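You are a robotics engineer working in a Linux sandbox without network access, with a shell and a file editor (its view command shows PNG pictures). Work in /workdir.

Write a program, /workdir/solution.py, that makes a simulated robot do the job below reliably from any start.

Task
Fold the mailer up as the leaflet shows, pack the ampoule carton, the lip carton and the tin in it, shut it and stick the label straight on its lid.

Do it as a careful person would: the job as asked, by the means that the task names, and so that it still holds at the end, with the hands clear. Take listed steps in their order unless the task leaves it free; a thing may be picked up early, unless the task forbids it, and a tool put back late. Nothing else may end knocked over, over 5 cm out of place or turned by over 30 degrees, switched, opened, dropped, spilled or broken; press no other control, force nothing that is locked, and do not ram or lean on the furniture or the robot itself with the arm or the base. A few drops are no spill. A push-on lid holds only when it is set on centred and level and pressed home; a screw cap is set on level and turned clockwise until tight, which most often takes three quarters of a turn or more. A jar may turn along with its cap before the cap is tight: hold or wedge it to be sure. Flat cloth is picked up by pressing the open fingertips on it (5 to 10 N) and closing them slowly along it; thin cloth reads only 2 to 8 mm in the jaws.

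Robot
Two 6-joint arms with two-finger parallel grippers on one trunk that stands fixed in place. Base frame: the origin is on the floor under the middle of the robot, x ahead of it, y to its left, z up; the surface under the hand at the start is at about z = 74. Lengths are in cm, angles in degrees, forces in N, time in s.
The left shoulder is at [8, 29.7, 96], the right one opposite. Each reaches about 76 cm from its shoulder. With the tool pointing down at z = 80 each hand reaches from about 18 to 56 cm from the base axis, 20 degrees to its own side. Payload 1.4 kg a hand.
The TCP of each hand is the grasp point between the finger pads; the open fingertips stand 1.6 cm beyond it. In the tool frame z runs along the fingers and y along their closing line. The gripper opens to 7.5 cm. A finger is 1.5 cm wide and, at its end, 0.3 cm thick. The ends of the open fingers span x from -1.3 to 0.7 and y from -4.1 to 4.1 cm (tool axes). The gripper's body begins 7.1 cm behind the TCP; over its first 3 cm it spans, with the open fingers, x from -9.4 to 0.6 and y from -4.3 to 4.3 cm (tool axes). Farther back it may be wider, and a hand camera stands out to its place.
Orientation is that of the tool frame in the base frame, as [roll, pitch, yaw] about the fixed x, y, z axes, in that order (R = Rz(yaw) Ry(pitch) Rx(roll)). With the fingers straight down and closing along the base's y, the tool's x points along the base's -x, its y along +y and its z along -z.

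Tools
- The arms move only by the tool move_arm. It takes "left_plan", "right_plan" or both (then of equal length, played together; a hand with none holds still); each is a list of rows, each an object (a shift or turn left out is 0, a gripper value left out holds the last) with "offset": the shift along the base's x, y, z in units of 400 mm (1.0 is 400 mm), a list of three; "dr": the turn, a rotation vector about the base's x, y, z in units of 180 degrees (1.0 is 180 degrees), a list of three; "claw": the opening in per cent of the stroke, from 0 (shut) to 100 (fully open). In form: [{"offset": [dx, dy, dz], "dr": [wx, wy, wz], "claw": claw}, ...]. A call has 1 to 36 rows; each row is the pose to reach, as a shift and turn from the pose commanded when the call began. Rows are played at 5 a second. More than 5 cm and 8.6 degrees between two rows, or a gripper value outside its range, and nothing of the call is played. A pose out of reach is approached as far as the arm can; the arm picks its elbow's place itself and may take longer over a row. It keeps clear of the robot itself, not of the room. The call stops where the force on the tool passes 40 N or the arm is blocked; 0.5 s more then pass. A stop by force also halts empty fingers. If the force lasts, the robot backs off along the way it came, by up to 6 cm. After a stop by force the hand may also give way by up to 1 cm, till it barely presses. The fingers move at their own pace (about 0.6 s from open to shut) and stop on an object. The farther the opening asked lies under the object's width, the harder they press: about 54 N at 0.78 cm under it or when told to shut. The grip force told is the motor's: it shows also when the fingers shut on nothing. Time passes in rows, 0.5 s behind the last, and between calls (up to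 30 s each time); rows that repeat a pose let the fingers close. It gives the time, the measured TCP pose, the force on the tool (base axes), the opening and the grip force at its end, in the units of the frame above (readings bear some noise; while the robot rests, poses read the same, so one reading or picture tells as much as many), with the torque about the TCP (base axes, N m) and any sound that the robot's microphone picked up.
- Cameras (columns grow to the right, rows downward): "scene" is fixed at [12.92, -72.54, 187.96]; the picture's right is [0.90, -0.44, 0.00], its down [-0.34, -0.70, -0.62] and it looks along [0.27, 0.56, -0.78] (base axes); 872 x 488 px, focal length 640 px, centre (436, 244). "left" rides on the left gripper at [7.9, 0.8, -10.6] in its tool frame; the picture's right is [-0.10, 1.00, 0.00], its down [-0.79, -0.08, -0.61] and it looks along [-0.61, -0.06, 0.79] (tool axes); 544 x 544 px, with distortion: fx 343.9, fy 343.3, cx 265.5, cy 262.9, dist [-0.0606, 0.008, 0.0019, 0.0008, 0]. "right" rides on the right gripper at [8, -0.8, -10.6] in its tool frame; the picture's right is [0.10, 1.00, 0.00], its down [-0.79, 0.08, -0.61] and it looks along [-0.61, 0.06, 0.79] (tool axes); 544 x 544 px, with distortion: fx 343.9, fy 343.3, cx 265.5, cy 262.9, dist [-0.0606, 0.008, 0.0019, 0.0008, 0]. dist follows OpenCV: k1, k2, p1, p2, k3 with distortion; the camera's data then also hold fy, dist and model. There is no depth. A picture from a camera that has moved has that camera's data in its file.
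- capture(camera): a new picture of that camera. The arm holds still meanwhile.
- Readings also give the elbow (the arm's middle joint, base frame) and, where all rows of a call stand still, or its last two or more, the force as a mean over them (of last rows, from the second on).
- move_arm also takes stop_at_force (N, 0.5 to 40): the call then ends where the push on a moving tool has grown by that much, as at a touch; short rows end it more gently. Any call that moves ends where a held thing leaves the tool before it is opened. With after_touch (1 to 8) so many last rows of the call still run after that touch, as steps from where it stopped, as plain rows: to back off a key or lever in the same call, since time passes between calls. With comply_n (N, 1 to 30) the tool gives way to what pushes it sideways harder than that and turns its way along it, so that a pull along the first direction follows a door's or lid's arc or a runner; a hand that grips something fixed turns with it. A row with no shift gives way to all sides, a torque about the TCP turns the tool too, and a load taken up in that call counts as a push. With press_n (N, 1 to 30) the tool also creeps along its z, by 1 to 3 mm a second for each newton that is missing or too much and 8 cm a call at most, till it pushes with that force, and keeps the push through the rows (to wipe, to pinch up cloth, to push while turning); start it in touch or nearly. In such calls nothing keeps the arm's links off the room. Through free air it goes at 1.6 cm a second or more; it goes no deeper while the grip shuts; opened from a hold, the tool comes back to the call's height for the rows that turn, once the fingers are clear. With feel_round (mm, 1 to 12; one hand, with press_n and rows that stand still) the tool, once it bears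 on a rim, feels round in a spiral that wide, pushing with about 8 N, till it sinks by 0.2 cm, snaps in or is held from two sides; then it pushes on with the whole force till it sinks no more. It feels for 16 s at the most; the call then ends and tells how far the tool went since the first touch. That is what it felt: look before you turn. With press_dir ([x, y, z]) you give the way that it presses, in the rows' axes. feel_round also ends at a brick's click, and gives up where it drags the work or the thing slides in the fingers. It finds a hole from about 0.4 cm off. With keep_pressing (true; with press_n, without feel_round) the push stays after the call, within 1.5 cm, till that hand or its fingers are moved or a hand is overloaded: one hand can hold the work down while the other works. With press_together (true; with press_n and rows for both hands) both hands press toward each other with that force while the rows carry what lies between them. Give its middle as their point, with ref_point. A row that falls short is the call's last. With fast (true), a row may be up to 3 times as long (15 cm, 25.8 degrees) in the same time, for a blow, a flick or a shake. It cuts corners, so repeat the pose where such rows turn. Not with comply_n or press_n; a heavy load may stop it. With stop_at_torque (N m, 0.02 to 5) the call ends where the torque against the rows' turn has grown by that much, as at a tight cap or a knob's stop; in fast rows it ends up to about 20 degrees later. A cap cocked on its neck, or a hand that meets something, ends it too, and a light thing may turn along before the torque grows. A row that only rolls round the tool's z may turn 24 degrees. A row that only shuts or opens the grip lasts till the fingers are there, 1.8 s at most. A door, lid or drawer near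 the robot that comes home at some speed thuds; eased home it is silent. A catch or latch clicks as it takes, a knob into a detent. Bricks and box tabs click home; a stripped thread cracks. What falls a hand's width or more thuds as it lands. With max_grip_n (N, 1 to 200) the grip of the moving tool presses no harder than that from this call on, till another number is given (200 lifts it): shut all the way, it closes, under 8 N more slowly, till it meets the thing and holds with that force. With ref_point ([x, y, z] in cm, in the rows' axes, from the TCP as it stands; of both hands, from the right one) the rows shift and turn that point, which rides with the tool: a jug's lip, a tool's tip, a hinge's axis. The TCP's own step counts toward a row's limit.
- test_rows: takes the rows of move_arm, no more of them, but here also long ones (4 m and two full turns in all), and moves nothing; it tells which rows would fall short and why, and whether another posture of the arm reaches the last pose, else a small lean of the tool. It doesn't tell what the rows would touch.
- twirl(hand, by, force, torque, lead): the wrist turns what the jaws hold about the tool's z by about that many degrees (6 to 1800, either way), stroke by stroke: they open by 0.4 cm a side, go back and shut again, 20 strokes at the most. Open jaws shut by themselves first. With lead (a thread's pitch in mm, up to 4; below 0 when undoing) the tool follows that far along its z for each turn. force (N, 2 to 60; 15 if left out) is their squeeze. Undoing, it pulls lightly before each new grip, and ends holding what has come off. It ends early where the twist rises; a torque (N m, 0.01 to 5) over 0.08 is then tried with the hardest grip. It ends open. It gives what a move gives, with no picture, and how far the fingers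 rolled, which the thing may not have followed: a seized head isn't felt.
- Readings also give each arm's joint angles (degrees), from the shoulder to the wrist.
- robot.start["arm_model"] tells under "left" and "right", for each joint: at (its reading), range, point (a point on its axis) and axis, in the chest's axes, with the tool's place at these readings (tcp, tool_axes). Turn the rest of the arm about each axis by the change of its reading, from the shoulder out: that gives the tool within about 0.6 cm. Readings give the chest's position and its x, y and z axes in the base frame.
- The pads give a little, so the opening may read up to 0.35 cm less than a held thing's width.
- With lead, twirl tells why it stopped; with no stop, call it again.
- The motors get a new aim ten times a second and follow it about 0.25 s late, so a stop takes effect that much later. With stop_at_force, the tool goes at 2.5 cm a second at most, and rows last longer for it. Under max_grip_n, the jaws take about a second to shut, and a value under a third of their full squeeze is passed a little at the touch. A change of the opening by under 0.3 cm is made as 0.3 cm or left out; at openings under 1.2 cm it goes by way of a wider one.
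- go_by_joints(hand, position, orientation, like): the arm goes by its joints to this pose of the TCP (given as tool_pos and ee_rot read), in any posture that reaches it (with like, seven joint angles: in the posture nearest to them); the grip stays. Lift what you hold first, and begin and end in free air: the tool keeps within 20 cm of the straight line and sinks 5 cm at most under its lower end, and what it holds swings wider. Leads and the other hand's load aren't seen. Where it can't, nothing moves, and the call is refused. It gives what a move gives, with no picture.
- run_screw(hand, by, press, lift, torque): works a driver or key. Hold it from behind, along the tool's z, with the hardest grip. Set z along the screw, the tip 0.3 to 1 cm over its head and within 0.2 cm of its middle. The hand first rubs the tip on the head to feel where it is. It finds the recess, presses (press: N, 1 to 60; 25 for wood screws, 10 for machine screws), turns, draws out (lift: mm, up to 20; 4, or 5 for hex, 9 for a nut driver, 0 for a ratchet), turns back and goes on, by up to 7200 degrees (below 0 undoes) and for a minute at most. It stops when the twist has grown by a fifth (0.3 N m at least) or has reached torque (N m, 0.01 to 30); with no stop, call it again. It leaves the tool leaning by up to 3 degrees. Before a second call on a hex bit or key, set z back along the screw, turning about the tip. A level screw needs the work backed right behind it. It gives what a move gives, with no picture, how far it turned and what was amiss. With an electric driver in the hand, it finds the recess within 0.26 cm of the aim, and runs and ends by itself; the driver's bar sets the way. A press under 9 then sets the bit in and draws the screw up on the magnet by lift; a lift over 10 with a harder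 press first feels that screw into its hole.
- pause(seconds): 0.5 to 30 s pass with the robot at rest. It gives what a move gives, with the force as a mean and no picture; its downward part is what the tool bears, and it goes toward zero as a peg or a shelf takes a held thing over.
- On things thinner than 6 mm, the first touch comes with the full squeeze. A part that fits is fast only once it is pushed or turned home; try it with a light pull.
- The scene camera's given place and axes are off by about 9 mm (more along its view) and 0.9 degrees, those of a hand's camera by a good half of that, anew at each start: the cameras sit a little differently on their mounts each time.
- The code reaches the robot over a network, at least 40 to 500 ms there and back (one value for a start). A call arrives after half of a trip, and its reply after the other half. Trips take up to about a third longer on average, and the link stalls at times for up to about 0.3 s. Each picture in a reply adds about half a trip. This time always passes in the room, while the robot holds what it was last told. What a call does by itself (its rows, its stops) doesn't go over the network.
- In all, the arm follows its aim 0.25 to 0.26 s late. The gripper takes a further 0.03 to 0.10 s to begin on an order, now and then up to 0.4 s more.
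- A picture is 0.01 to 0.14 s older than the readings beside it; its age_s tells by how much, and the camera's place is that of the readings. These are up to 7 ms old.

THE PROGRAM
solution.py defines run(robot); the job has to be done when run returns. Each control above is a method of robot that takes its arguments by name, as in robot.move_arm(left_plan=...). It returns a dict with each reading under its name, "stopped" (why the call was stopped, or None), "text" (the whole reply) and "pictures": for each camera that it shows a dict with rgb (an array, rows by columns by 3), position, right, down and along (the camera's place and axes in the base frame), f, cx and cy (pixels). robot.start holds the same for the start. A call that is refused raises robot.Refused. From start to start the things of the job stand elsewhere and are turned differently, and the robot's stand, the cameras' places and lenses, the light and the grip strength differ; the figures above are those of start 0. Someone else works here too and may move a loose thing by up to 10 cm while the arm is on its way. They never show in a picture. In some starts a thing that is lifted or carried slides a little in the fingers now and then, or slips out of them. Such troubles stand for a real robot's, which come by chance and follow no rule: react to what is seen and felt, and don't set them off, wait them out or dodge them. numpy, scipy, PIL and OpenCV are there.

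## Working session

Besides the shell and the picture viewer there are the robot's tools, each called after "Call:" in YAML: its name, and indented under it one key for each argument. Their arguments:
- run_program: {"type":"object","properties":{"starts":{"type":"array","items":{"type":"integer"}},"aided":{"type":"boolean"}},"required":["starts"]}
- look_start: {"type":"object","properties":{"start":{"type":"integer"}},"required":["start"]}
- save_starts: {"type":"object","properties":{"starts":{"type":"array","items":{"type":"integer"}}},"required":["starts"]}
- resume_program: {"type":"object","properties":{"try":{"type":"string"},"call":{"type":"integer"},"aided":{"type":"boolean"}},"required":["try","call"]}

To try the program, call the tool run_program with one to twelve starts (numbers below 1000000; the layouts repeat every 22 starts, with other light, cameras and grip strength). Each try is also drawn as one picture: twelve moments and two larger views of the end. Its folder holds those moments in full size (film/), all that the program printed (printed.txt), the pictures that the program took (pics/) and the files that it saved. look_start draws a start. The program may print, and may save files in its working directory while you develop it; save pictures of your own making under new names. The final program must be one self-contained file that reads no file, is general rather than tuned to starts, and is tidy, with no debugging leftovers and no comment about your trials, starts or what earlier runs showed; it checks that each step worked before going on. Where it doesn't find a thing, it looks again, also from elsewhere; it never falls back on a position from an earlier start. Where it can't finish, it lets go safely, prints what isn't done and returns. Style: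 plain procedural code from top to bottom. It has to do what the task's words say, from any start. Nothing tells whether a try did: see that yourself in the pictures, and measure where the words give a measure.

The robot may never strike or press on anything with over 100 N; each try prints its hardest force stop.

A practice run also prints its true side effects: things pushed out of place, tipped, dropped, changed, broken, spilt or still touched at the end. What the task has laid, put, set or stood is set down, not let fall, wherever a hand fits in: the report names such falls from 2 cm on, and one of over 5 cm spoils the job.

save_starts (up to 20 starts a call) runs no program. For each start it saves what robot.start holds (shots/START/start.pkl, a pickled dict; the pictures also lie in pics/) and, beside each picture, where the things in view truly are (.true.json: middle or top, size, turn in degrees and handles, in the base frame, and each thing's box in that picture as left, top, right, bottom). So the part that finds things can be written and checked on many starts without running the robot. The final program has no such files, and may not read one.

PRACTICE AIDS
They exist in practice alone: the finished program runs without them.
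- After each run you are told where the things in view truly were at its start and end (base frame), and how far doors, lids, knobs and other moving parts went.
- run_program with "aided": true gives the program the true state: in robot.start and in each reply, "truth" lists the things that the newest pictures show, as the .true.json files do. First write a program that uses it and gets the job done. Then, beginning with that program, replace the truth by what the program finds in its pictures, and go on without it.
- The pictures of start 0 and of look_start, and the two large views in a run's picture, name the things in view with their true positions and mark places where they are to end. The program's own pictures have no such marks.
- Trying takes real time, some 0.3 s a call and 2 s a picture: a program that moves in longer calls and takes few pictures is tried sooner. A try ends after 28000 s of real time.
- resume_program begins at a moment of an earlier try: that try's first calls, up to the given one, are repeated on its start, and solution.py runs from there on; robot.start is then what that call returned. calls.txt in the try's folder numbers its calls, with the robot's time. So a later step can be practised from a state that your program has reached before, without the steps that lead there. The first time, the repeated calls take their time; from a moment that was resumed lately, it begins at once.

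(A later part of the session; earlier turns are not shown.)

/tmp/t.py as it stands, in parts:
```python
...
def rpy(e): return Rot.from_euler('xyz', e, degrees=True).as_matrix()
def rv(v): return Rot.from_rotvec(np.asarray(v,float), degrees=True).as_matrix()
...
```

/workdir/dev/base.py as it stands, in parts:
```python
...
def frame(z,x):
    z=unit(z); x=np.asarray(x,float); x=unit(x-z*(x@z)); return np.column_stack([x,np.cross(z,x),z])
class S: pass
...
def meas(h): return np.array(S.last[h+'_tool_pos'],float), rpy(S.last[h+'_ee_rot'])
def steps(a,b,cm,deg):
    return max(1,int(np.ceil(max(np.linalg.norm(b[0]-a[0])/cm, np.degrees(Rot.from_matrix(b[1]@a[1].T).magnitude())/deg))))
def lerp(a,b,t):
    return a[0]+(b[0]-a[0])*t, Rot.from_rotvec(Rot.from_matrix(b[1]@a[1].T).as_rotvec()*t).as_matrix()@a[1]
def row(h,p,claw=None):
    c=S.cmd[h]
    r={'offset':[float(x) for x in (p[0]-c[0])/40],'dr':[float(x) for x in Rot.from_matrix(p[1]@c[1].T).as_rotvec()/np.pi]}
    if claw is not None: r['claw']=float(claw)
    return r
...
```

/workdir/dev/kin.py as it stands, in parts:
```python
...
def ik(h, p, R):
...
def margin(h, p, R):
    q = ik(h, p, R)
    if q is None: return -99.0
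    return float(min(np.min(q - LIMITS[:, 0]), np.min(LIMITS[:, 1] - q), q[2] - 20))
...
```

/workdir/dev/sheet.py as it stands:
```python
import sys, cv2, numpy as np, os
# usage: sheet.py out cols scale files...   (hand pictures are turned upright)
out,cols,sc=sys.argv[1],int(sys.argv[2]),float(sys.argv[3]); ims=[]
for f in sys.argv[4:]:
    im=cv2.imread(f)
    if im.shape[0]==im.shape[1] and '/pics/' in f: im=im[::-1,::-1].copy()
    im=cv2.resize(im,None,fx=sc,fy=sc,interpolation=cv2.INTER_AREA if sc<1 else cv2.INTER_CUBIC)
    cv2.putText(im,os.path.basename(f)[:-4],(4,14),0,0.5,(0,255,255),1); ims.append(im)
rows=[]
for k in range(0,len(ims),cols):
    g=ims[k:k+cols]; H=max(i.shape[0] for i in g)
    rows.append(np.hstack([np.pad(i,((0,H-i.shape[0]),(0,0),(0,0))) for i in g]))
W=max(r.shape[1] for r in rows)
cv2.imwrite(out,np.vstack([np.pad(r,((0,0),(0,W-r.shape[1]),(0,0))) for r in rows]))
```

View /workdir/v/a.png

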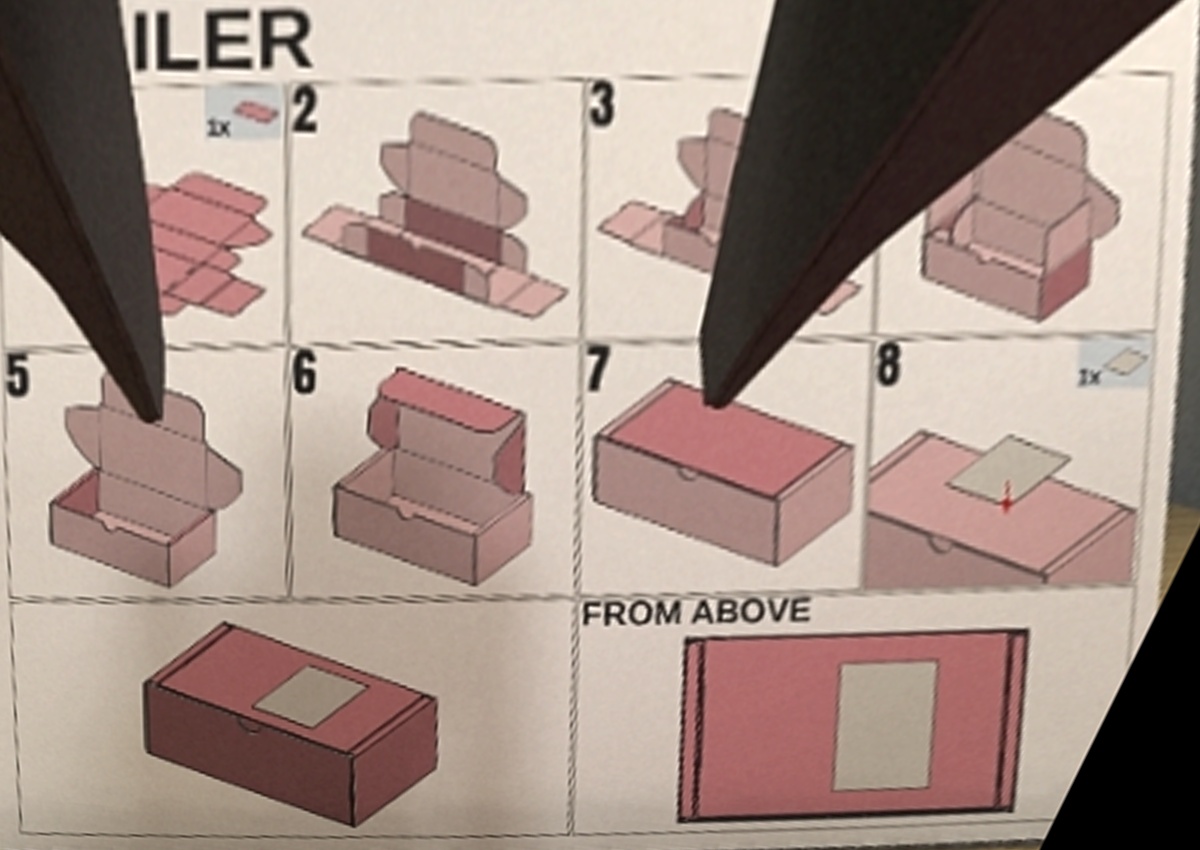

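View /workdir/v/b.png

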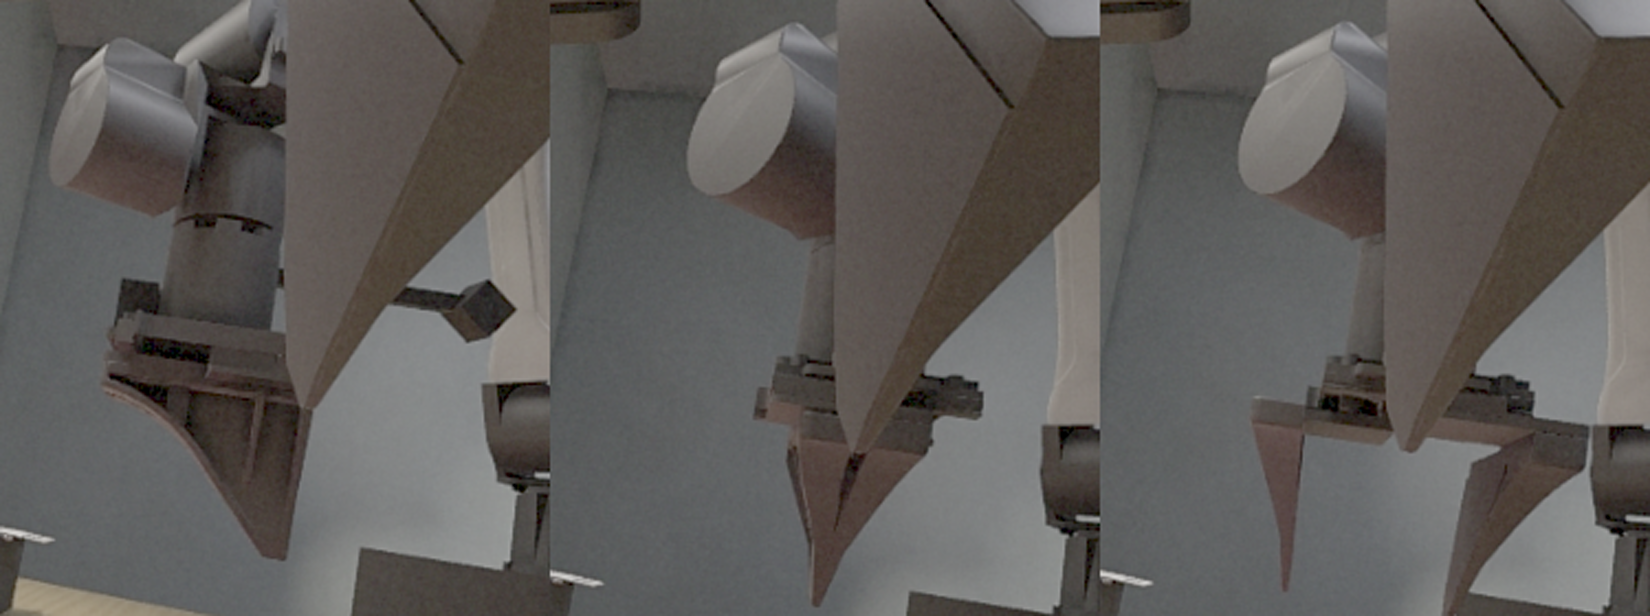

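```bash
cd /workdir; cat dev/base.py dev/kin.py > /tmp/t.py; cat >> /tmp/t.py <<'E'
import json
def cam(f):
    j=json.load(open(f[:-4]+'.json')); j['R']=np.array([j['right'],j['down'],j['along']]).T; j['p']=np.array(j['position']); return j
def proj(c,P):
    Q=(np.asarray(P,float)-c['p'])@c['R']; x=Q[...,0]/Q[...,2]; y=Q[...,1]/Q[...,2]
    k=c.get('dist',[0]*5); r=x*x+y*y; d=1+k[0]*r+k[1]*r*r
    return np.stack([c['f']*(x*d+2*k[2]*x*y+k[3]*(r+2*x*x))+c['cx'], c.get('fy',c['f'])*(y*d+k[2]*(r+2*y*y)+2*k[3]*x*y)+c['cy']],-1)
# finger inner faces, rectified on planes y=+-3.75 in tool frame
s=pickle.load(open('shots/1/start.pkl','rb'))
c=dict(s['pictures']['left']); T=rpy(s['left_ee_rot']); c['R']=T.T@np.array([c['right'],c['down'],c['along']]).T; c['p']=T.T@(c['position']-np.array(s['left_tool_pos']))
print(c['p'],c['R'].T)
im=cv2.imread('runs/004_start1/pics/007_left.png'); im=(255*(im/255.)**0.45).astype('uint8')
out=[]
for y in (3.75,-3.75):
    X,Z=np.meshgrid(np.arange(-11,2,0.025),np.arange(-9,3,0.025))
    uv=proj(c,np.stack([X,X*0+y,Z],-1)).astype('float32')
    o=cv2.remap(im,uv[...,0],uv[...,1],cv2.INTER_CUBIC)
    for k in range(13):
        o[:,k*40]=o[:,k*40]//2+(100 if k!=11 else 0); o[min(k*40,479),:]=o[min(k*40,479),:]//2+(100 if k!=9 else 0)
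    out.append(o)
cv2.imwrite('v/a.png',np.hstack(out))
# blank, rectified from overhead scene pictures
res=[]
for i in (1,15):
    f=f'shots/{i}/pics/000_scene.png'; c=cam(f); im=cv2.imread(f)
    m=[t for t in json.load(open(f[:-4]+'.true.json'))['things'] if t['name']=='mailer'][0]
    U,V=np.meshgrid(np.arange(-27,27,1/16),np.arange(32,-15,-1/16))
    P=np.stack([U,V,U*0+0.2],-1)@rv([0,0,m['yaw']]).T+m['centre']
    uv=proj(c,P).astype('float32'); res.append(cv2.remap(im,uv[...,0],uv[...,1],cv2.INTER_CUBIC))
cv2.imwrite('v/b.png',np.hstack(res))
E
python3 /tmp/t.py
```

```text
[  7.93   0.76 -10.68] [[-0.1   1.   -0.  ]
 [-0.79 -0.08 -0.61]
 [-0.61 -0.06  0.79]]
```

View /workdir/v/a.png

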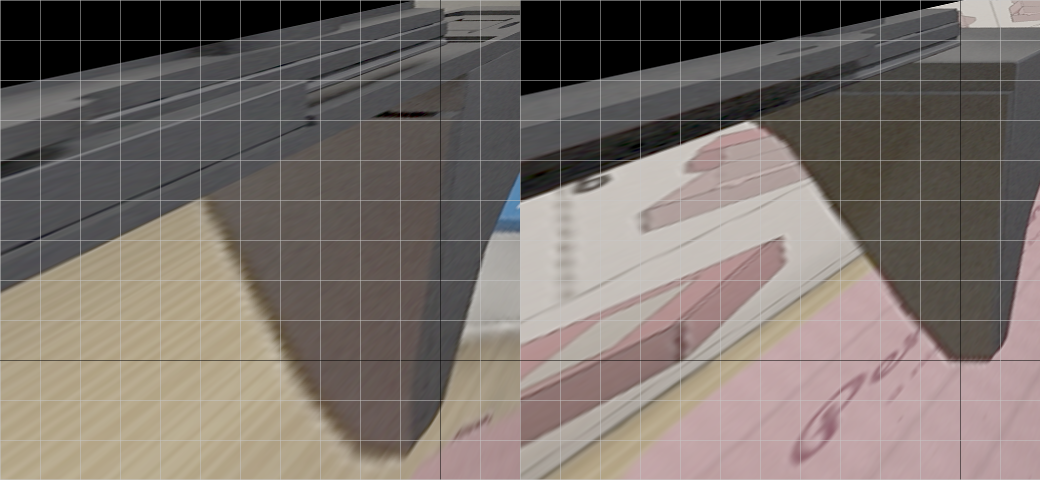

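View /workdir/v/b.png

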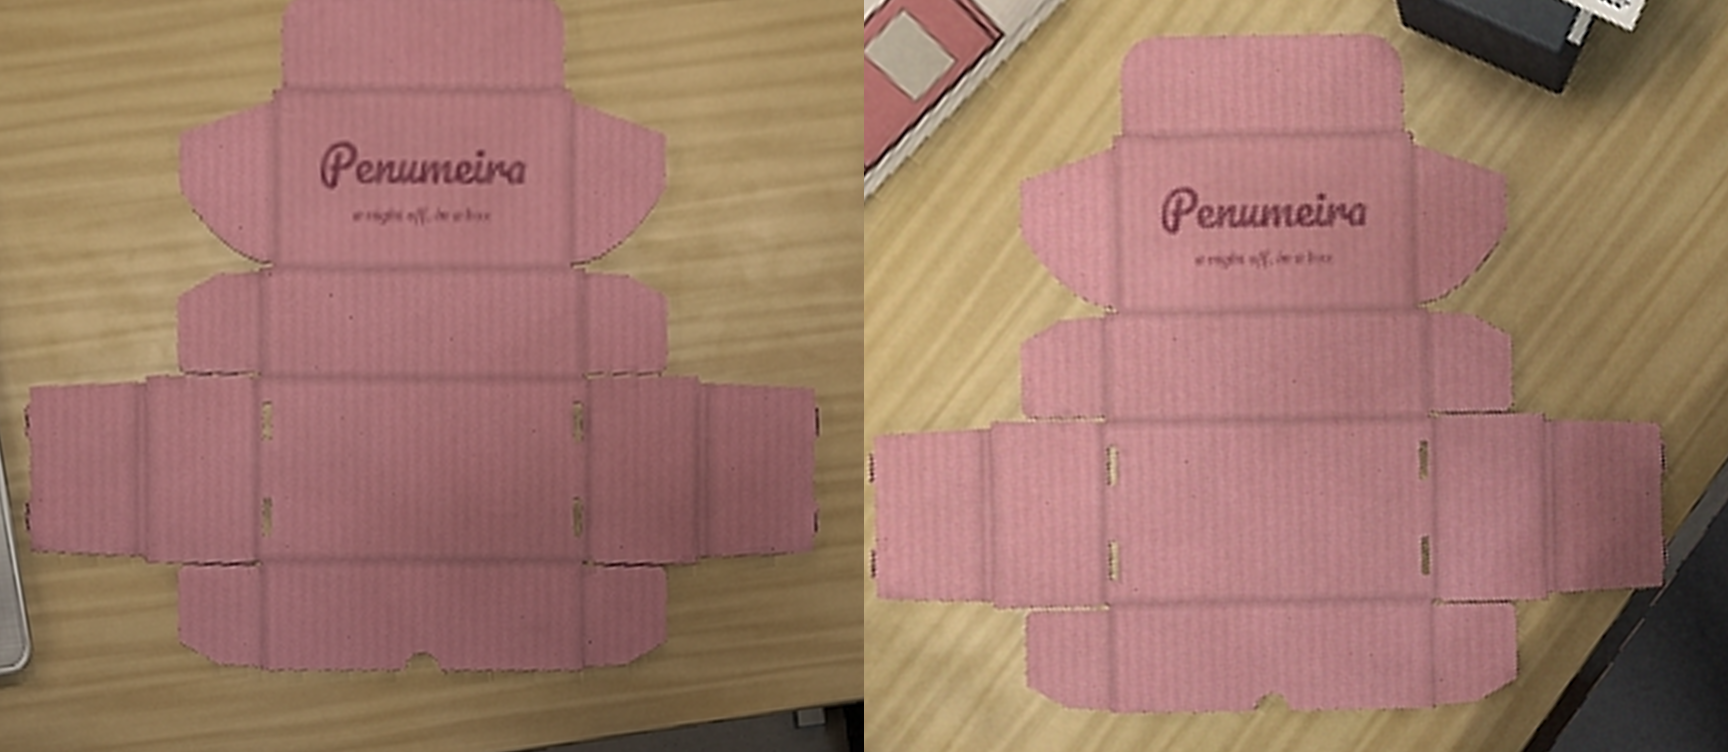

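```bash
cd /workdir; cat > dev/exp.py <<'E'
T={}
def note(r=None):
    for t in (r or S.last).get('truth') or []: T[t['name']]=t
def angles(r=None):
    r=r or S.last; note(r)
    d={t['name'].replace('mailer ',''):t for t in r.get('truth') or []}
    m=d.get('mailer',{})
    return f"{m.get('centre')} {m.get('yaw')} t{m.get('tilt')} "+' '.join(''.join(w[0] if w not in('wing',) else 'W' for w in n.split())+':%.0f'%t['now'] for n,t in sorted(d.items()) if 'now' in t and abs(t['now'])>0.6)
def box():
    m=T['mailer']; S.B=rv([0,0,m['yaw']]); S.o=np.array([m['centre'][0],m['centre'][1],74.0])
def P(u,v,z): return S.o+S.B@[u,v,z]
def Dv(u,v,z): return S.B@np.array([u,v,z],float)
def tip(p,R,t=(0,0,1.6)): return np.asarray(p)-R@np.array(t,float),R
def play(plans,cm=4,deg=8,hold=1,tag='',t=None,**kw):
    """plans: hand -> list of (p,R[,claw]); waypoints are shared between hands"""
    rows={h:[] for h in plans}; cur={h:S.cmd[h] for h in plans}
    for i in range(len(next(iter(plans.values())))):
        n=max(steps(cur[h],plans[h][i],cm,deg) for h in plans)
        for h in plans:
            w=plans[h][i]
            rows[h]+=[lerp(cur[h],w,(k+1)/n)+(w[2] if len(w)>2 else None,) for k in range(n)]; cur[h]=w[:2]
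    for h in plans:
        rows[h]+=[rows[h][-1]]*hold
        m=min(margin(h,r[0],r[1]) for r in rows[h])
        if m<1: print('MARGIN',tag,h,m,[ik(h,r[0],r[1]) for r in rows[h] if margin(h,r[0],r[1])==m][:1]); raise SystemExit
    if S.r is None:
        for h in plans: S.cmd[h]=rows[h][-1][:2]
        return
    N=len(next(iter(rows.values())))
    for k in range(0,N,36):
        S.last=S.r.move_arm(**{h+'_plan':[row(h,q[:2],q[2]) for q in rows[h][k:k+36]] for h in plans},**kw)
        for h in plans: S.cmd[h]=rows[h][k:k+36][-1][:2]
        if S.last['stopped']:
            print('STOP',S.last['stopped'])
            for h in plans: S.cmd[h]=meas(h)
            break
    for h in plans:
        m=meas(h); tt=np.array(t if t is not None else (0,0,1.6))
        print(tag,h[0],'tip',S.B.T@(m[0]+m[1]@tt-S.o),'err',S.B.T@(m[0]+m[1]@tt-S.cmd[h][0]-S.cmd[h][1]@tt),'F',S.B.T@S.last[h+'_ft_force'],'gap',S.last[h+'_finger_gap'],'|',angles())
    extra=[l for l in S.last['text'].split('\n') if not l.startswith(('left','right','time_s','chest','truth'))]
    if extra: print('   TEXT',extra)
def cap(c):
    if S.r is None: return
    r=S.r.capture(camera=c); print('  cap',c,angles(r)); return r
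def dry(run,start):
    import json
    class R: pass
    r=R(); r.start=pickle.load(open(f'/workdir/shots/{start}/start.pkl','rb'))
    r.start['truth']=sum((json.load(open(f'/workdir/shots/{start}/pics/000_{c}.true.json'))['things'] for c in ('scene','left','right')),[])
    global init
    i0=init
    def init(x): i0(x); S.r=None
    run(r); print('dry ok')
E
cat dev/base.py dev/kin.py dev/exp.py > solution.py; cat >> solution.py <<'E'
def run(robot):
    init(robot); note(); box()
    # holder: right hand, fingers shut, on the floor
    Rr=frame(Dv(-0.65,0.2,-0.76),Dv(1,-0.3,0))
    play({'right':[tip(P(12,2,14),Rr)+(0,),tip(P(7,3,2),Rr)]},tag='over')
    for z in (1.0,0.6,0.3,0.0,-0.3,-0.6):
        play({'right':[tip(P(7,3,z),Rr)]},tag='down',hold=2)
    # scoop: left hand, rear finger
    th=np.radians(30)
    Rl=frame(Dv(0,np.sin(th),-np.cos(th)),Dv(-1,0,0))
    s=-np.sign(Rl[:,1]@Dv(0,1,0)); t=(0,s*3.75,1.6)
    play({'left':[tip(P(-14,-10,14),Rl,t)+(100,),tip(P(-7,-13.7,2),Rl,t)]},tag='over',t=t)
    cap('left')
    for z in (0.8,0.4,0.1,-0.2):
        play({'left':[tip(P(-7,-13.7,z),Rl,t)]},tag='down',hold=2,t=t)
    for v in (-13,-12.5,-12.0,-11.5):
        play({'left':[tip(P(-7,v,-0.2),Rl,t)]},tag='push',hold=2,t=t)
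    cap('left')
    for z in (0.3,0.8,1.5,2.5):
        play({'left':[tip(P(-7,-11.3,z),Rl,t)]},tag='lift',hold=2,t=t)
    cap('left'); cap('scene')
    play({'left':[tip(P(-7,-9,3),Rl,t)]},tag='in',hold=2,t=t)
    cap('left')
    play({'left':[tip(P(-7,-15,3),Rl,t)]},tag='out',hold=2,t=t)
    cap('left')
if __name__=='__main__': dry(run,1)
E
python3 solution.py
```

```text
dry ok
```

Call:
run_program:
  starts: [1]
  aided: true

```text
start 1: the program ran to its end; ended at 34 s after 28 calls; force stops 0; side effects: gift is still touched; picture: runs/005_start1/film.png
truly, at the start (base frame, cm): mailer middle [40.7, -3.7, 74.1], turned -99.0 degrees; ampoule carton middle [54.5, 28.5, 75.2], turned -88.0 degrees; mailer inside top [41.1, -3.8, 74.3], turned -99.0 degrees; lip carton middle [36.5, 28.5, 75.2], turned -88.0 degrees; tin middle [43.8, 28.5, 75.2], turned -90.0 degrees; label middle [47.0, -42.6, 81.5], turned -90.0 degrees; label feeder middle [51.3, -42.6, 77.7], turned -90.0 degrees; mailer right inner wall middle [37.5, -24.7, 74.1], turned to 0.0 degrees (shut 90.0, open 0.0); mailer right wall top middle [38.1, -21.0, 74.1], turned to 0.0 degrees (shut 90.0, open 0.0); goods tray middle [47.0, 28.5, 74.6], turned -90.0 degrees; mailer right outer wall middle [38.7, -17.3, 74.1], turned to -0.0 degrees (shut 90.0, open 0.0); mailer right front ear middle [30.0, -14.8, 74.1], turned to -0.0 degrees (shut 90.0, open 0.0); mailer right back ear middle [47.6, -17.4, 74.1], turned to 0.0 degrees (shut 90.0, open 0.0); mailer left inner wall middle [43.9, 17.2, 74.1], turned to 0.0 degrees (shut 90.0, open 0.0); mailer left front ear middle [33.8, 10.0, 74.1], turned to -0.0 degrees (shut 90.0, open 0.0); mailer left wall top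 middle [43.4, 13.6, 74.1], turned to 0.0 degrees (shut 90.0, open 0.0)
truly, at the end (base frame, cm): mailer middle [41.3, -3.3, 74.1], turned -98.0 degrees; ampoule carton middle [54.5, 28.5, 75.2], turned -88.0 degrees; mailer inside top [41.7, -3.3, 74.3], turned -98.0 degrees; lip carton middle [36.5, 28.5, 75.2], turned -88.0 degrees; tin middle [43.8, 28.5, 75.2], turned -90.0 degrees; label middle [47.0, -42.6, 81.5], turned -90.0 degrees; mailer right outer wall middle [39.3, -16.9, 74.1], turned to 0.0 degrees (shut 90.0, open 0.0); mailer right back ear middle [48.3, -16.9, 74.2], turned to 0.0 degrees (shut 90.0, open 0.0); mailer left front ear middle [34.3, 10.4, 74.2], turned to 0.0 degrees (shut 90.0, open 0.0); mailer right wall top middle [38.8, -20.6, 74.2], turned to -0.0 degrees (shut 90.0, open 0.0); mailer front wall middle [32.4, -1.9, 74.2], turned to 0.0 degrees (shut 90.0, open 0.0); mailer back wall middle [50.3, -4.6, 74.1], turned to 0.0 degrees (shut 90.0, open 0.0); mailer right front ear middle [30.7, -14.3, 74.2], turned to 0.0 degrees (shut 90.0, open 0.0); mailer right inner wall middle [38.3, -24.2, 74.2], turned to -0.0 degrees (shut 90.0, open 0.0); mailer left outer wall middle [43.3, 10.4, 74.2], turned to 0.0 degrees (shut 90.0, open 0.0); mailer right lid wing middle [57.4, -17.5, 74.2], turned to 0.0 degrees (shut 90.0, open 0.0)
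truly, parts that move: mailer right inner wall turns from 90 (shut) to 0 (open) degrees: 0 at the start, 0 to 0 on the way, -0 at the end; mailer right wall top turns from 90 (shut) to 0 (open) degrees: 0 at the start, 0 to 0 on the way, -0 at the end; mailer right outer wall turns from 90 (shut) to 0 (open) degrees: -0 at the start, -0 to -0 on the way, 0 at the end; mailer right front ear turns from 90 (shut) to 0 (open) degrees: -0 at the start, -0 to -0 on the way, 0 at the end; mailer right back ear turns from 90 (shut) to 0 (open) degrees: 0 at the start, 0 to 0 on the way, 0 at the end; mailer left inner wall turns from 90 (shut) to 0 (open) degrees: 0 at the start, 0 to 0 on the way, 0 at the end; mailer left front ear turns from 90 (shut) to 0 (open) degrees: -0 at the start, -0 to -0 on the way, 0 at the end; mailer left wall top turns from 90 (shut) to 0 (open) degrees: 0 at the start, 0 to 0 on the way, 0 at the end
1.43  2.2 ] gap 0.0 | [40.7, -3.7, 74.1] -99.0 t0 
down r tip [7.05 3.   1.01] err [0.05 0.   0.71] F [ 1.25 -2.13  4.1 ] gap 0.0 | [40.7, -3.7, 74.1] -99.0 t0 
down r tip [6.88 3.17 0.96] err [-0.12  0.17  0.96] F [ 3.17 -4.05  6.1 ] gap 0.0 | [40.9, -3.6, 74.1] -99.0 t0 
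down r tip [6.73 3.4  0.96] err [-0.27  0.4   1.26] F [ 3.17 -4.05  7.7 ] gap 0.0 | [41.1, -3.5, 74.1] -98.0 t0 
down r tip [6.56 3.55 0.92] err [-0.44  0.55  1.52] F [ 3.41 -4.93  9.  ] gap 0.0 | [41.3, -3.3, 74.1] -98.0 t0 
over l tip [ -7.03 -13.31   2.47] err [-0.03  0.39  0.47] F [-1.38  0.39  1.7 ] gap 7.5 | [41.3, -3.3, 74.1] -98.0 t0 
  cap left [41.3, -3.3, 74.1] -98.0 t0 
down l tip [ -6.82 -13.45   1.29] err [0.18 0.25 0.49] F [-0.24  0.87  1.5 ] gap 7.5 | [41.3, -3.3, 74.1] -98.0 t0 
down l tip [ -6.83 -13.45   0.79] err [0.17 0.25 0.39] F [0.91 1.26 1.5 ] gap 7.5 | [41.3, -3.3, 74.1] -98.0 t0 
down l tip [ -6.8  -13.43   0.45] err [0.2  0.27 0.35] F [-1.01  0.65  2.8 ] gap 7.5 | [41.3, -3.3, 74.1] -98.0 t0 
down l tip [ -6.8  -13.44   0.43] err [0.2  0.26 0.63] F [-1.1  -0.07  4.7 ] gap 7.48 | [41.3, -3.3, 74.1] -98.0 t0 
push l tip [ -6.95 -13.29   0.41] err [ 0.05 -0.29  0.61] F [-2.79 -5.4   7.4 ] gap 7.5 | [41.3, -3.3, 74.1] -98.0 t0 
push l tip [ -7.07 -13.08   0.42] err [-0.07 -0.58  0.62] F [-3.16 -4.96  5.7 ] gap 7.5 | [41.3, -3.3, 74.1] -98.0 t0 
push l tip [ -7.09 -13.03   0.42] err [-0.09 -1.03  0.62] F [-1.73 -8.27  7.6 ] gap 7.5 | [41.3, -3.3, 74.1] -98.0 t0 
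push l tip [ -7.11 -13.01   0.38] err [-0.11 -1.51  0.58] F [-1.8 -9.7 11. ] gap 7.5 | [41.3, -3.3, 74.1] -98.0 t0 
  cap left [41.3, -3.3, 74.1] -98.0 t0 
lift l tip [ -6.89 -11.77   0.43] err [ 0.11 -0.47  0.13] F [-2.98 -4.22  3.2 ] gap 7.5 | [41.3, -3.3, 74.1] -98.0 t0 
lift l tip [ -6.9  -11.74   0.48] err [ 0.1  -0.44 -0.32] F [-1.72 -3.21  0.3 ] gap 7.5 | [41.3, -3.3, 74.1] -98.0 t0 
lift l tip [ -7.1  -11.92   0.72] err [-0.1  -0.62 -0.78] F [ 0.04 -1.51 -2.9 ] gap 7.5 | [41.3, -3.3, 74.1] -98.0 t0 
lift l tip [ -7.04 -11.7    1.8 ] err [-0.04 -0.4  -0.7 ] F [ 0.24 -0.27 -2.5 ] gap 7.5 | [41.3, -3.3, 74.1] -98.0 t0 
  cap left [41.3, -3.3, 74.1] -98.0 t0 
  cap scene [41.3, -3.3, 74.1] -98.0 t0 
in l tip [-6.8  -8.98  3.21] err [0.2  0.02 0.21] F [-2.43 -3.83  0.  ] gap 7.5 | [41.3, -3.3, 74.1] -98.0 t0 
  cap left [41.3, -3.3, 74.1] -98.0 t0 
out l tip [ -6.98 -14.73   2.64] err [ 0.02  0.27 -0.36] F [ 2.72  2.66 -1.5 ] gap 7.5 | [41.3, -3.3, 74.1] -98.0 t0 
  cap left [41.3, -3.3, 74.1] -98.0 t0
```

```bash
cd /workdir; ls runs/005_start1/pics/*.png; python3 dev/sheet.py v/a.png 3 1 $(ls runs/005_start1/pics/*left.png | sed -n '2,4p')
```

```text
runs/005_start1/pics/000_left.png
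runs/005_start1/pics/000_right.png
runs/005_start1/pics/000_scene.png
runs/005_start1/pics/011_left.png
runs/005_start1/pics/021_left.png
runs/005_start1/pics/028_left.png
runs/005_start1/pics/029_scene.png
runs/005_start1/pics/031_left.png
runs/005_start1/pics/033_left.png
```

View /workdir/v/a.png

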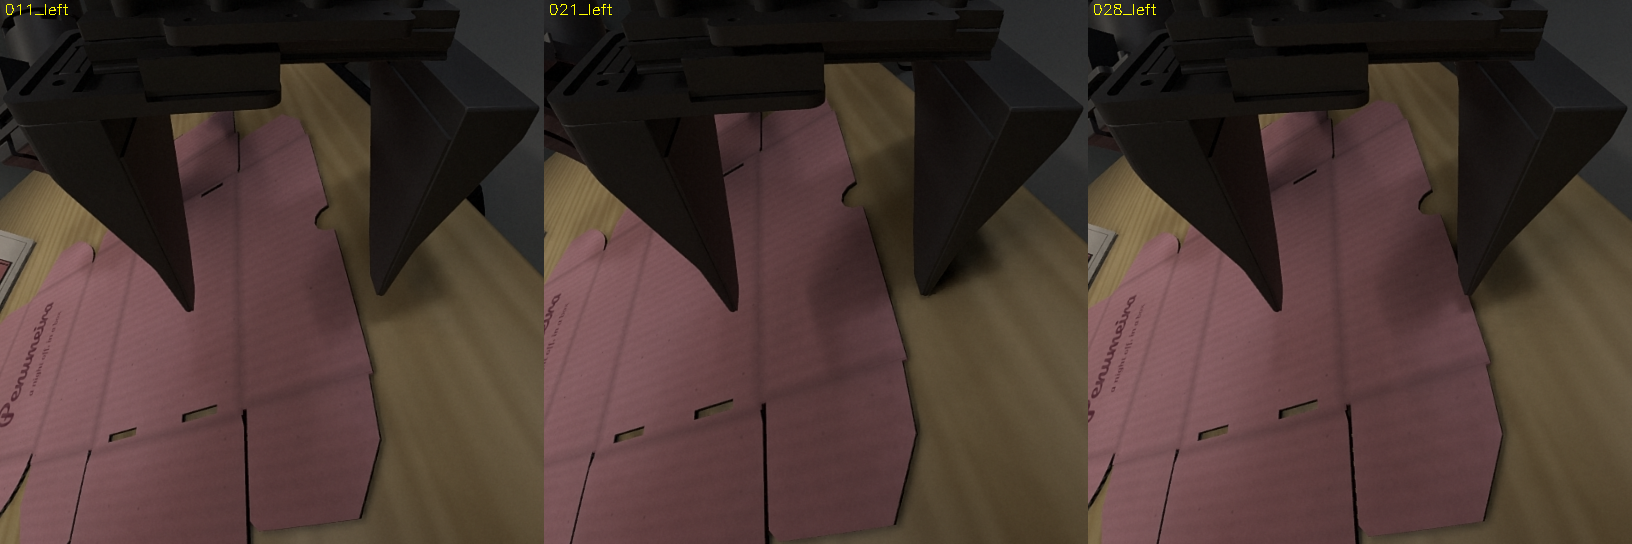

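```bash
cd /workdir; cat >> dev/exp.py <<'E'
import builtins
def print(*a,**k):
    if getattr(S,'r',None) is None: builtins.print(*a,**k)
    else:
        with open('log.txt','a') as f: builtins.print(*a,file=f,**k)
E
cat dev/base.py dev/kin.py dev/exp.py > solution.py; cat >> solution.py <<'E'
def run(robot):
    init(robot); note(); box()
    Rr=frame(Dv(-0.65,0.2,-0.76),Dv(1,-0.3,0))
    play({'right':[tip(P(12,2,14),Rr)+(0,),tip(P(7,3,2),Rr),tip(P(7.3,2.7,-0.8),Rr)]},tag='over')
    box()
    th=np.radians(30)
    Rl=frame(Dv(0,np.sin(th),-np.cos(th)),Dv(-1,0,0))
    s=-np.sign(Rl[:,1]@Dv(0,1,0)); t=(0,s*3.75,1.6)
    play({'left':[tip(P(-14,-10,14),Rl,t)+(100,),tip(P(-7,-13.7,2),Rl,t)]},tag='over',t=t)
    play({'left':[tip(P(-7,-13.7,0.0),Rl,t)]},tag='down',hold=2,t=t)
    for v in (-12.5,-11.5,-11,-10.5,-10):
        play({'left':[tip(P(-7,v,0.2),Rl,t)]},tag='push',hold=2,t=t,cm=0.4)
    cap('left')
    for z in (0.7,1.2,1.8,2.5):
        play({'left':[tip(P(-7,-10,z),Rl,t)]},tag='lift',hold=2,t=t,cm=0.3)
    cap('left'); cap('scene')
    play({'left':[tip(P(-7,-8,3),Rl,t)]},tag='in',hold=2,t=t)
    cap('left')
    play({'left':[tip(P(-7,-15,3),Rl,t)]},tag='out',hold=2,t=t)
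    cap('left')
if __name__=='__main__': dry(run,1)
E
python3 solution.py
```

```text
dry ok
```

Call:
run_program:
  starts: [1]
  aided: true

```text
start 1: the program ran to its end; ended at 27 s after 19 calls; force stops 0; side effects: gift is still touched; picture: runs/006_start1/film.png
truly, at the start (base frame, cm): mailer middle [40.7, -3.7, 74.1], turned -99.0 degrees; ampoule carton middle [54.5, 28.5, 75.2], turned -88.0 degrees; mailer inside top [41.1, -3.8, 74.3], turned -99.0 degrees; lip carton middle [36.5, 28.5, 75.2], turned -88.0 degrees; tin middle [43.8, 28.5, 75.2], turned -90.0 degrees; label middle [47.0, -42.6, 81.5], turned -90.0 degrees; label feeder middle [51.3, -42.6, 77.7], turned -90.0 degrees; mailer right inner wall middle [37.5, -24.7, 74.1], turned to 0.0 degrees (shut 90.0, open 0.0); mailer right wall top middle [38.1, -21.0, 74.1], turned to 0.0 degrees (shut 90.0, open 0.0); goods tray middle [47.0, 28.5, 74.6], turned -90.0 degrees; mailer right outer wall middle [38.7, -17.3, 74.1], turned to -0.0 degrees (shut 90.0, open 0.0); mailer right front ear middle [30.0, -14.8, 74.1], turned to -0.0 degrees (shut 90.0, open 0.0); mailer right back ear middle [47.6, -17.4, 74.1], turned to 0.0 degrees (shut 90.0, open 0.0); mailer left inner wall middle [43.9, 17.2, 74.1], turned to 0.0 degrees (shut 90.0, open 0.0); mailer left front ear middle [33.8, 10.0, 74.1], turned to -0.0 degrees (shut 90.0, open 0.0); mailer left wall top middle [43.4, 13.6, 74.1], turned to 0.0 degrees (shut 90.0, open 0.0)
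truly, at the end (base frame, cm): mailer middle [42.3, -3.2, 74.1], turned -104.0 degrees; ampoule carton middle [54.5, 28.5, 75.2], turned -88.0 degrees; mailer inside top [42.7, -3.3, 74.3], turned -104.0 degrees; lip carton middle [36.5, 28.5, 75.2], turned -88.0 degrees; tin middle [43.8, 28.5, 75.2], turned -90.0 degrees; label middle [47.0, -42.6, 81.5], turned -90.0 degrees; mailer right outer wall middle [39.0, -16.6, 74.2], turned to 0.0 degrees (shut 90.0, open 0.0); mailer right back ear middle [47.9, -17.5, 74.2], turned to 0.0 degrees (shut 90.0, open 0.0); mailer front wall middle [33.5, -1.0, 74.2], turned to 0.0 degrees (shut 90.0, open 0.0); mailer right wall top middle [38.1, -20.2, 74.2], turned to -0.0 degrees (shut 90.0, open 0.0); mailer left front ear middle [36.7, 11.1, 74.2], turned to -0.0 degrees (shut 90.0, open 0.0); mailer back wall middle [51.1, -5.4, 74.1], turned to 0.0 degrees (shut 90.0, open 0.0); mailer right front ear middle [30.6, -13.2, 74.2], turned to 0.0 degrees (shut 90.0, open 0.0); mailer right inner wall middle [37.2, -23.8, 74.2], turned to -0.0 degrees (shut 90.0, open 0.0); mailer right lid wing middle [56.9, -19.0, 74.2], turned to 0.0 degrees (shut 90.0, open 0.0); mailer left outer wall middle [45.6, 10.1, 74.2], turned to 0.0 degrees (shut 90.0, open 0.0)
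truly, parts that move: mailer right inner wall turns from 90 (shut) to 0 (open) degrees: 0 at the start, 0 to 0 on the way, -0 at the end; mailer right wall top turns from 90 (shut) to 0 (open) degrees: 0 at the start, 0 to 0 on the way, -0 at the end; mailer right outer wall turns from 90 (shut) to 0 (open) degrees: -0 at the start, -0 to -0 on the way, 0 at the end; mailer right front ear turns from 90 (shut) to 0 (open) degrees: -0 at the start, -0 to -0 on the way, 0 at the end; mailer right back ear turns from 90 (shut) to 0 (open) degrees: 0 at the start, 0 to 0 on the way, 0 at the end; mailer left inner wall turns from 90 (shut) to 0 (open) degrees: 0 at the start, 0 to 0 on the way, 0 at the end; mailer left front ear turns from 90 (shut) to 0 (open) degrees: -0 at the start, -0 to -0 on the way, -0 at the end; mailer left wall top turns from 90 (shut) to 0 (open) degrees: 0 at the start, 0 to 0 on the way, -0 at the end
```

```bash
cd /workdir; R=$(ls -d runs/* | tail -1); cat $R/log.txt;  python3 dev/sheet.py v/a.png 3 1 $(ls $R/pics/*left.png | sed -n '2,4p')
```

```text
over r tip [6.88 3.55 0.95] err [-0.42  0.85  1.75] F [ 1.55 -0.87  8.1 ] gap 0.0 | [41.1, -3.5, 74.1] -98.0 t0 
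over l tip [ -7.35 -13.86   2.2 ] err [-0.35 -0.16  0.2 ] F [-1.6  -0.12  0.5 ] gap 7.5 | [41.1, -3.5, 74.1] -98.0 t0 
down l tip [ -6.97 -13.63   0.44] err [0.03 0.07 0.44] F [-2.19  0.5   3.  ] gap 7.5 | [41.1, -3.5, 74.1] -98.0 t0 
push l tip [ -7.13 -13.02   0.49] err [-0.13 -0.52  0.29] F [-3.43 -4.32  2.8 ] gap 7.5 | [41.1, -3.5, 74.1] -98.0 t0 
push l tip [ -7.31 -11.99   0.41] err [-0.31 -0.49  0.21] F [-1.93 -2.8   3.6 ] gap 7.5 | [41.3, -3.4, 74.1] -99.0 t0 
push l tip [ -7.18 -11.47   0.41] err [-0.18 -0.47  0.21] F [-2.55 -3.39  3.1 ] gap 7.5 | [41.6, -3.4, 74.1] -101.0 t0 
push l tip [ -7.17 -11.11   0.41] err [-0.17 -0.61  0.21] F [-2.3  -3.76  2.9 ] gap 7.5 | [41.9, -3.3, 74.1] -102.0 t0 
push l tip [ -7.26 -10.5    0.43] err [-0.26 -0.5   0.23] F [-1.69 -3.77  1.5 ] gap 7.5 | [42.3, -3.2, 74.1] -104.0 t0 
  cap left [42.3, -3.2, 74.1] -104.0 t0 
lift l tip [ -7.27 -10.46   0.52] err [-0.27 -0.46 -0.18] F [-2.37 -2.55 -1.  ] gap 7.5 | [42.3, -3.2, 74.1] -104.0 t0 
lift l tip [ -7.28 -10.47   0.56] err [-0.28 -0.47 -0.64] F [-0.7  -2.22 -2.  ] gap 7.5 | [42.3, -3.2, 74.1] -104.0 t0 
lift l tip [ -7.28 -10.43   1.16] err [-0.28 -0.43 -0.64] F [ 0.58 -1.23 -2.  ] gap 7.5 | [42.3, -3.2, 74.1] -104.0 t0 
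lift l tip [ -7.25 -10.38   1.76] err [-0.25 -0.38 -0.74] F [ 0.44 -0.95 -3.  ] gap 7.5 | [42.3, -3.2, 74.1] -104.0 t0 
  cap left [42.3, -3.2, 74.1] -104.0 t0 
  cap scene [42.3, -3.2, 74.1] -104.0 t0 
in l tip [-7.09 -8.05  2.99] err [-0.09 -0.05 -0.01] F [-1.87 -2.48  0.3 ] gap 7.5 | [42.3, -3.2, 74.1] -104.0 t0 
  cap left [42.3, -3.2, 74.1] -104.0 t0 
out l tip [ -6.97 -14.82   2.76] err [ 0.03  0.18 -0.24] F [ 3.1   2.35 -0.7 ] gap 7.5 | [42.3, -3.2, 74.1] -104.0 t0 
  cap left [42.3, -3.2, 74.1] -104.0 t0 
```

```bash
cd /workdir; cat dev/base.py dev/kin.py dev/exp.py > solution.py; cat >> solution.py <<'E'
def run(robot):
    init(robot); note(); box()
    Rr=frame(Dv(-0.65,0.1,-0.76),Dv(1,-0.3,0))
    play({'right':[tip(P(6,5,14),Rr)+(0,),tip(P(-2.5,4,2),Rr),tip(P(-2.2,3.7,-1.2),Rr)]},tag='over')
    box()
    th=np.radians(30)
    Rl=frame(Dv(0,np.sin(th),-np.cos(th)),Dv(-1,0,0))
    s=-np.sign(Rl[:,1]@Dv(0,1,0)); t=(0,s*3.75,1.6); u=-3
    play({'left':[tip(P(-14,-10,14),Rl,t)+(100,),tip(P(u,-13.7,2),Rl,t)]},tag='over',t=t)
    play({'left':[tip(P(u,-13.7,0.0),Rl,t)]},tag='down',hold=2,t=t)
    for v in (-12,-11,-10.5):
        play({'left':[tip(P(u,v,0.2),Rl,t)]},tag='push',hold=2,t=t,cm=0.4)
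    cap('left')
    for z in (0.7,1.2,1.8,2.5):
        play({'left':[tip(P(u,-10.5,z),Rl,t)]},tag='lift',hold=2,t=t,cm=0.3)
    cap('left')
    play({'left':[tip(P(u,-8,3),Rl,t)]},tag='in',hold=2,t=t)
    play({'left':[tip(P(u,-15,3),Rl,t)]},tag='out',hold=2,t=t)
    cap('left')
if __name__=='__main__': dry(run,1)
E
python3 solution.py
```

```text
dry ok
```

Call:
run_program:
  starts: [1]
  aided: true

```text
start 1: the program ran to its end; ended at 24 s after 15 calls; force stops 0; side effects: gift is still touched; picture: runs/007_start1/film.png
truly, at the start (base frame, cm): mailer middle [40.7, -3.7, 74.1], turned -99.0 degrees; ampoule carton middle [54.5, 28.5, 75.2], turned -88.0 degrees; mailer inside top [41.1, -3.8, 74.3], turned -99.0 degrees; lip carton middle [36.5, 28.5, 75.2], turned -88.0 degrees; tin middle [43.8, 28.5, 75.2], turned -90.0 degrees; label middle [47.0, -42.6, 81.5], turned -90.0 degrees; label feeder middle [51.3, -42.6, 77.7], turned -90.0 degrees; mailer right inner wall middle [37.5, -24.7, 74.1], turned to 0.0 degrees (shut 90.0, open 0.0); mailer right wall top middle [38.1, -21.0, 74.1], turned to 0.0 degrees (shut 90.0, open 0.0); goods tray middle [47.0, 28.5, 74.6], turned -90.0 degrees; mailer right outer wall middle [38.7, -17.3, 74.1], turned to -0.0 degrees (shut 90.0, open 0.0); mailer right front ear middle [30.0, -14.8, 74.1], turned to -0.0 degrees (shut 90.0, open 0.0); mailer right back ear middle [47.6, -17.4, 74.1], turned to 0.0 degrees (shut 90.0, open 0.0); mailer left inner wall middle [43.9, 17.2, 74.1], turned to 0.0 degrees (shut 90.0, open 0.0); mailer left front ear middle [33.8, 10.0, 74.1], turned to -0.0 degrees (shut 90.0, open 0.0); mailer left wall top middle [43.4, 13.6, 74.1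], turned to 0.0 degrees (shut 90.0, open 0.0)
truly, at the end (base frame, cm): mailer middle [41.6, -3.2, 74.1], turned -99.0 degrees; ampoule carton middle [54.5, 28.5, 75.2], turned -88.0 degrees; mailer inside top [42.0, -3.3, 74.3], turned -99.0 degrees; lip carton middle [36.5, 28.5, 75.2], turned -88.0 degrees; tin middle [43.8, 28.5, 75.2], turned -90.0 degrees; label middle [47.0, -42.6, 81.5], turned -90.0 degrees; mailer back wall middle [50.5, -4.7, 74.1], turned to 0.0 degrees (shut 90.0, open 0.0); mailer front wall middle [32.7, -1.7, 74.2], turned to -0.0 degrees (shut 90.0, open 0.0); mailer left front ear middle [34.8, 10.6, 74.2], turned to 0.0 degrees (shut 90.0, open 0.0); mailer left back ear middle [52.4, 7.7, 74.2], turned to 0.1 degrees (shut 90.0, open 0.0); mailer left outer wall middle [43.8, 10.4, 74.1], turned to 0.0 degrees (shut 90.0, open 0.0); mailer right back ear middle [48.3, -17.0, 74.2], turned to 0.1 degrees (shut 90.0, open 0.0); mailer lid middle [59.3, -6.1, 74.1], turned to -0.0 degrees (shut 90.0, open 0.0); mailer right outer wall middle [39.3, -16.8, 74.1], turned to 0.0 degrees (shut 90.0, open 0.0); mailer right front ear middle [30.7, -14.1, 74.2], turned to -0.0 degrees (shut 90.0, open 0.0); mailer left wall top middle [44.4, 14.1, 74.2], turned to -0.0 degrees (shut 90.0, open 0.0)
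truly, parts that move: mailer right inner wall turns from 90 (shut) to 0 (open) degrees: 0 at the start, 0 to 0 on the way, 0 at the end; mailer right wall top turns from 90 (shut) to 0 (open) degrees: 0 at the start, 0 to 0 on the way, 0 at the end; mailer right outer wall turns from 90 (shut) to 0 (open) degrees: -0 at the start, -0 to -0 on the way, 0 at the end; mailer right front ear turns from 90 (shut) to 0 (open) degrees: -0 at the start, -0 to -0 on the way, -0 at the end; mailer right back ear turns from 90 (shut) to 0 (open) degrees: 0 at the start, 0 to 0.1 on the way, 0.1 at the end; mailer left inner wall turns from 90 (shut) to 0 (open) degrees: 0 at the start, 0 to 0 on the way, 0 at the end; mailer left front ear turns from 90 (shut) to 0 (open) degrees: -0 at the start, -0 to -0 on the way, 0 at the end; mailer left wall top turns from 90 (shut) to 0 (open) degrees: 0 at the start, 0 to 0 on the way, -0 at the end
```

```bash
cd /workdir; R=$(ls -d runs/* | tail -1); cat $R/log.txt;  python3 dev/sheet.py v/a.png 3 1 $(ls $R/pics/*left.png | sed -n '2,4p')
```

```text
over r tip [-2.73  4.42  1.01] err [-0.53  0.72  2.21] F [ 2.78 -2.19  8.3 ] gap 0.0 | [41.2, -3.3, 74.1] -99.0 t0 
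over l tip [ -3.45 -13.72   2.28] err [-0.45 -0.02  0.28] F [-3.87 -1.12  1.2 ] gap 7.5 | [41.2, -3.3, 74.1] -99.0 t0 
down l tip [ -3.09 -13.61   0.5 ] err [-0.09  0.09  0.5 ] F [-0.33  0.15  2.3 ] gap 7.5 | [41.2, -3.3, 74.1] -99.0 t0 
push l tip [ -3.26 -13.3    0.48] err [-0.26 -1.3   0.28] F [-2.63 -6.39  5.7 ] gap 7.5 | [41.2, -3.3, 74.1] -99.0 t0 
push l tip [ -3.21 -12.69   0.43] err [-0.21 -1.69  0.23] F [-2.16 -6.82  5.5 ] gap 7.5 | [41.2, -3.3, 74.1] -99.0 t0 
push l tip [ -3.16 -12.46   0.45] err [-0.16 -1.96  0.25] F [-2.44 -7.58  7.4 ] gap 7.5 | [41.2, -3.3, 74.1] -99.0 t0 
  cap left [41.2, -3.3, 74.1] -99.0 t0 
lift l tip [ -3.34 -11.87   0.5 ] err [-0.34 -1.37 -0.2 ] F [-2.49 -4.75  2.1 ] gap 7.5 | [41.5, -3.2, 74.2] -99.0 t0 
lift l tip [ -3.36 -11.85   0.53] err [-0.36 -1.35 -0.67] F [-1.15 -2.31 -0.2 ] gap 7.5 | [41.6, -3.2, 74.2] -99.0 t0 
lift l tip [ -3.42 -11.62   0.8 ] err [-0.42 -1.12 -1.  ] F [-3.79 -2.93 -0.6 ] gap 7.5 | [41.6, -3.2, 74.1] -99.0 t0 
lift l tip [ -3.05 -11.21   1.71] err [-0.05 -0.71 -0.79] F [-0.09 -0.72 -2.7 ] gap 7.5 | [41.6, -3.2, 74.1] -99.0 t0 
  cap left [41.6, -3.2, 74.1] -99.0 t0 
in l tip [-2.72 -7.88  3.45] err [0.28 0.12 0.45] F [-2.18 -3.48  1.7 ] gap 7.5 | [41.6, -3.2, 74.1] -99.0 t0 
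out l tip [ -3.01 -15.01   2.46] err [-0.01 -0.01 -0.54] F [ 3.2   2.83 -1.5 ] gap 7.5 | [41.6, -3.2, 74.1] -99.0 t0 
  cap left [41.6, -3.2, 74.1] -99.0 t0 
```

```bash
cd /workdir; R=$(ls -d runs/* | tail -1); ls $R/pics/*left.png; python3 - <<E
import cv2, numpy as np, glob
fs=sorted(glob.glob('$R/pics/*left.png'))[1:3]
g=lambda im:(255*np.clip(im/160.,0,1)**0.6).astype('uint8')
cv2.imwrite('v/a.png',np.hstack([cv2.resize(g(cv2.imread(f)[::-1,::-1][200:360,300:460]),None,fx=4,fy=4,interpolation=cv2.INTER_CUBIC) for f in fs]))
E
```

```text
runs/007_start1/pics/000_left.png
runs/007_start1/pics/009_left.png
runs/007_start1/pics/015_left.png
runs/007_start1/pics/018_left.png
```

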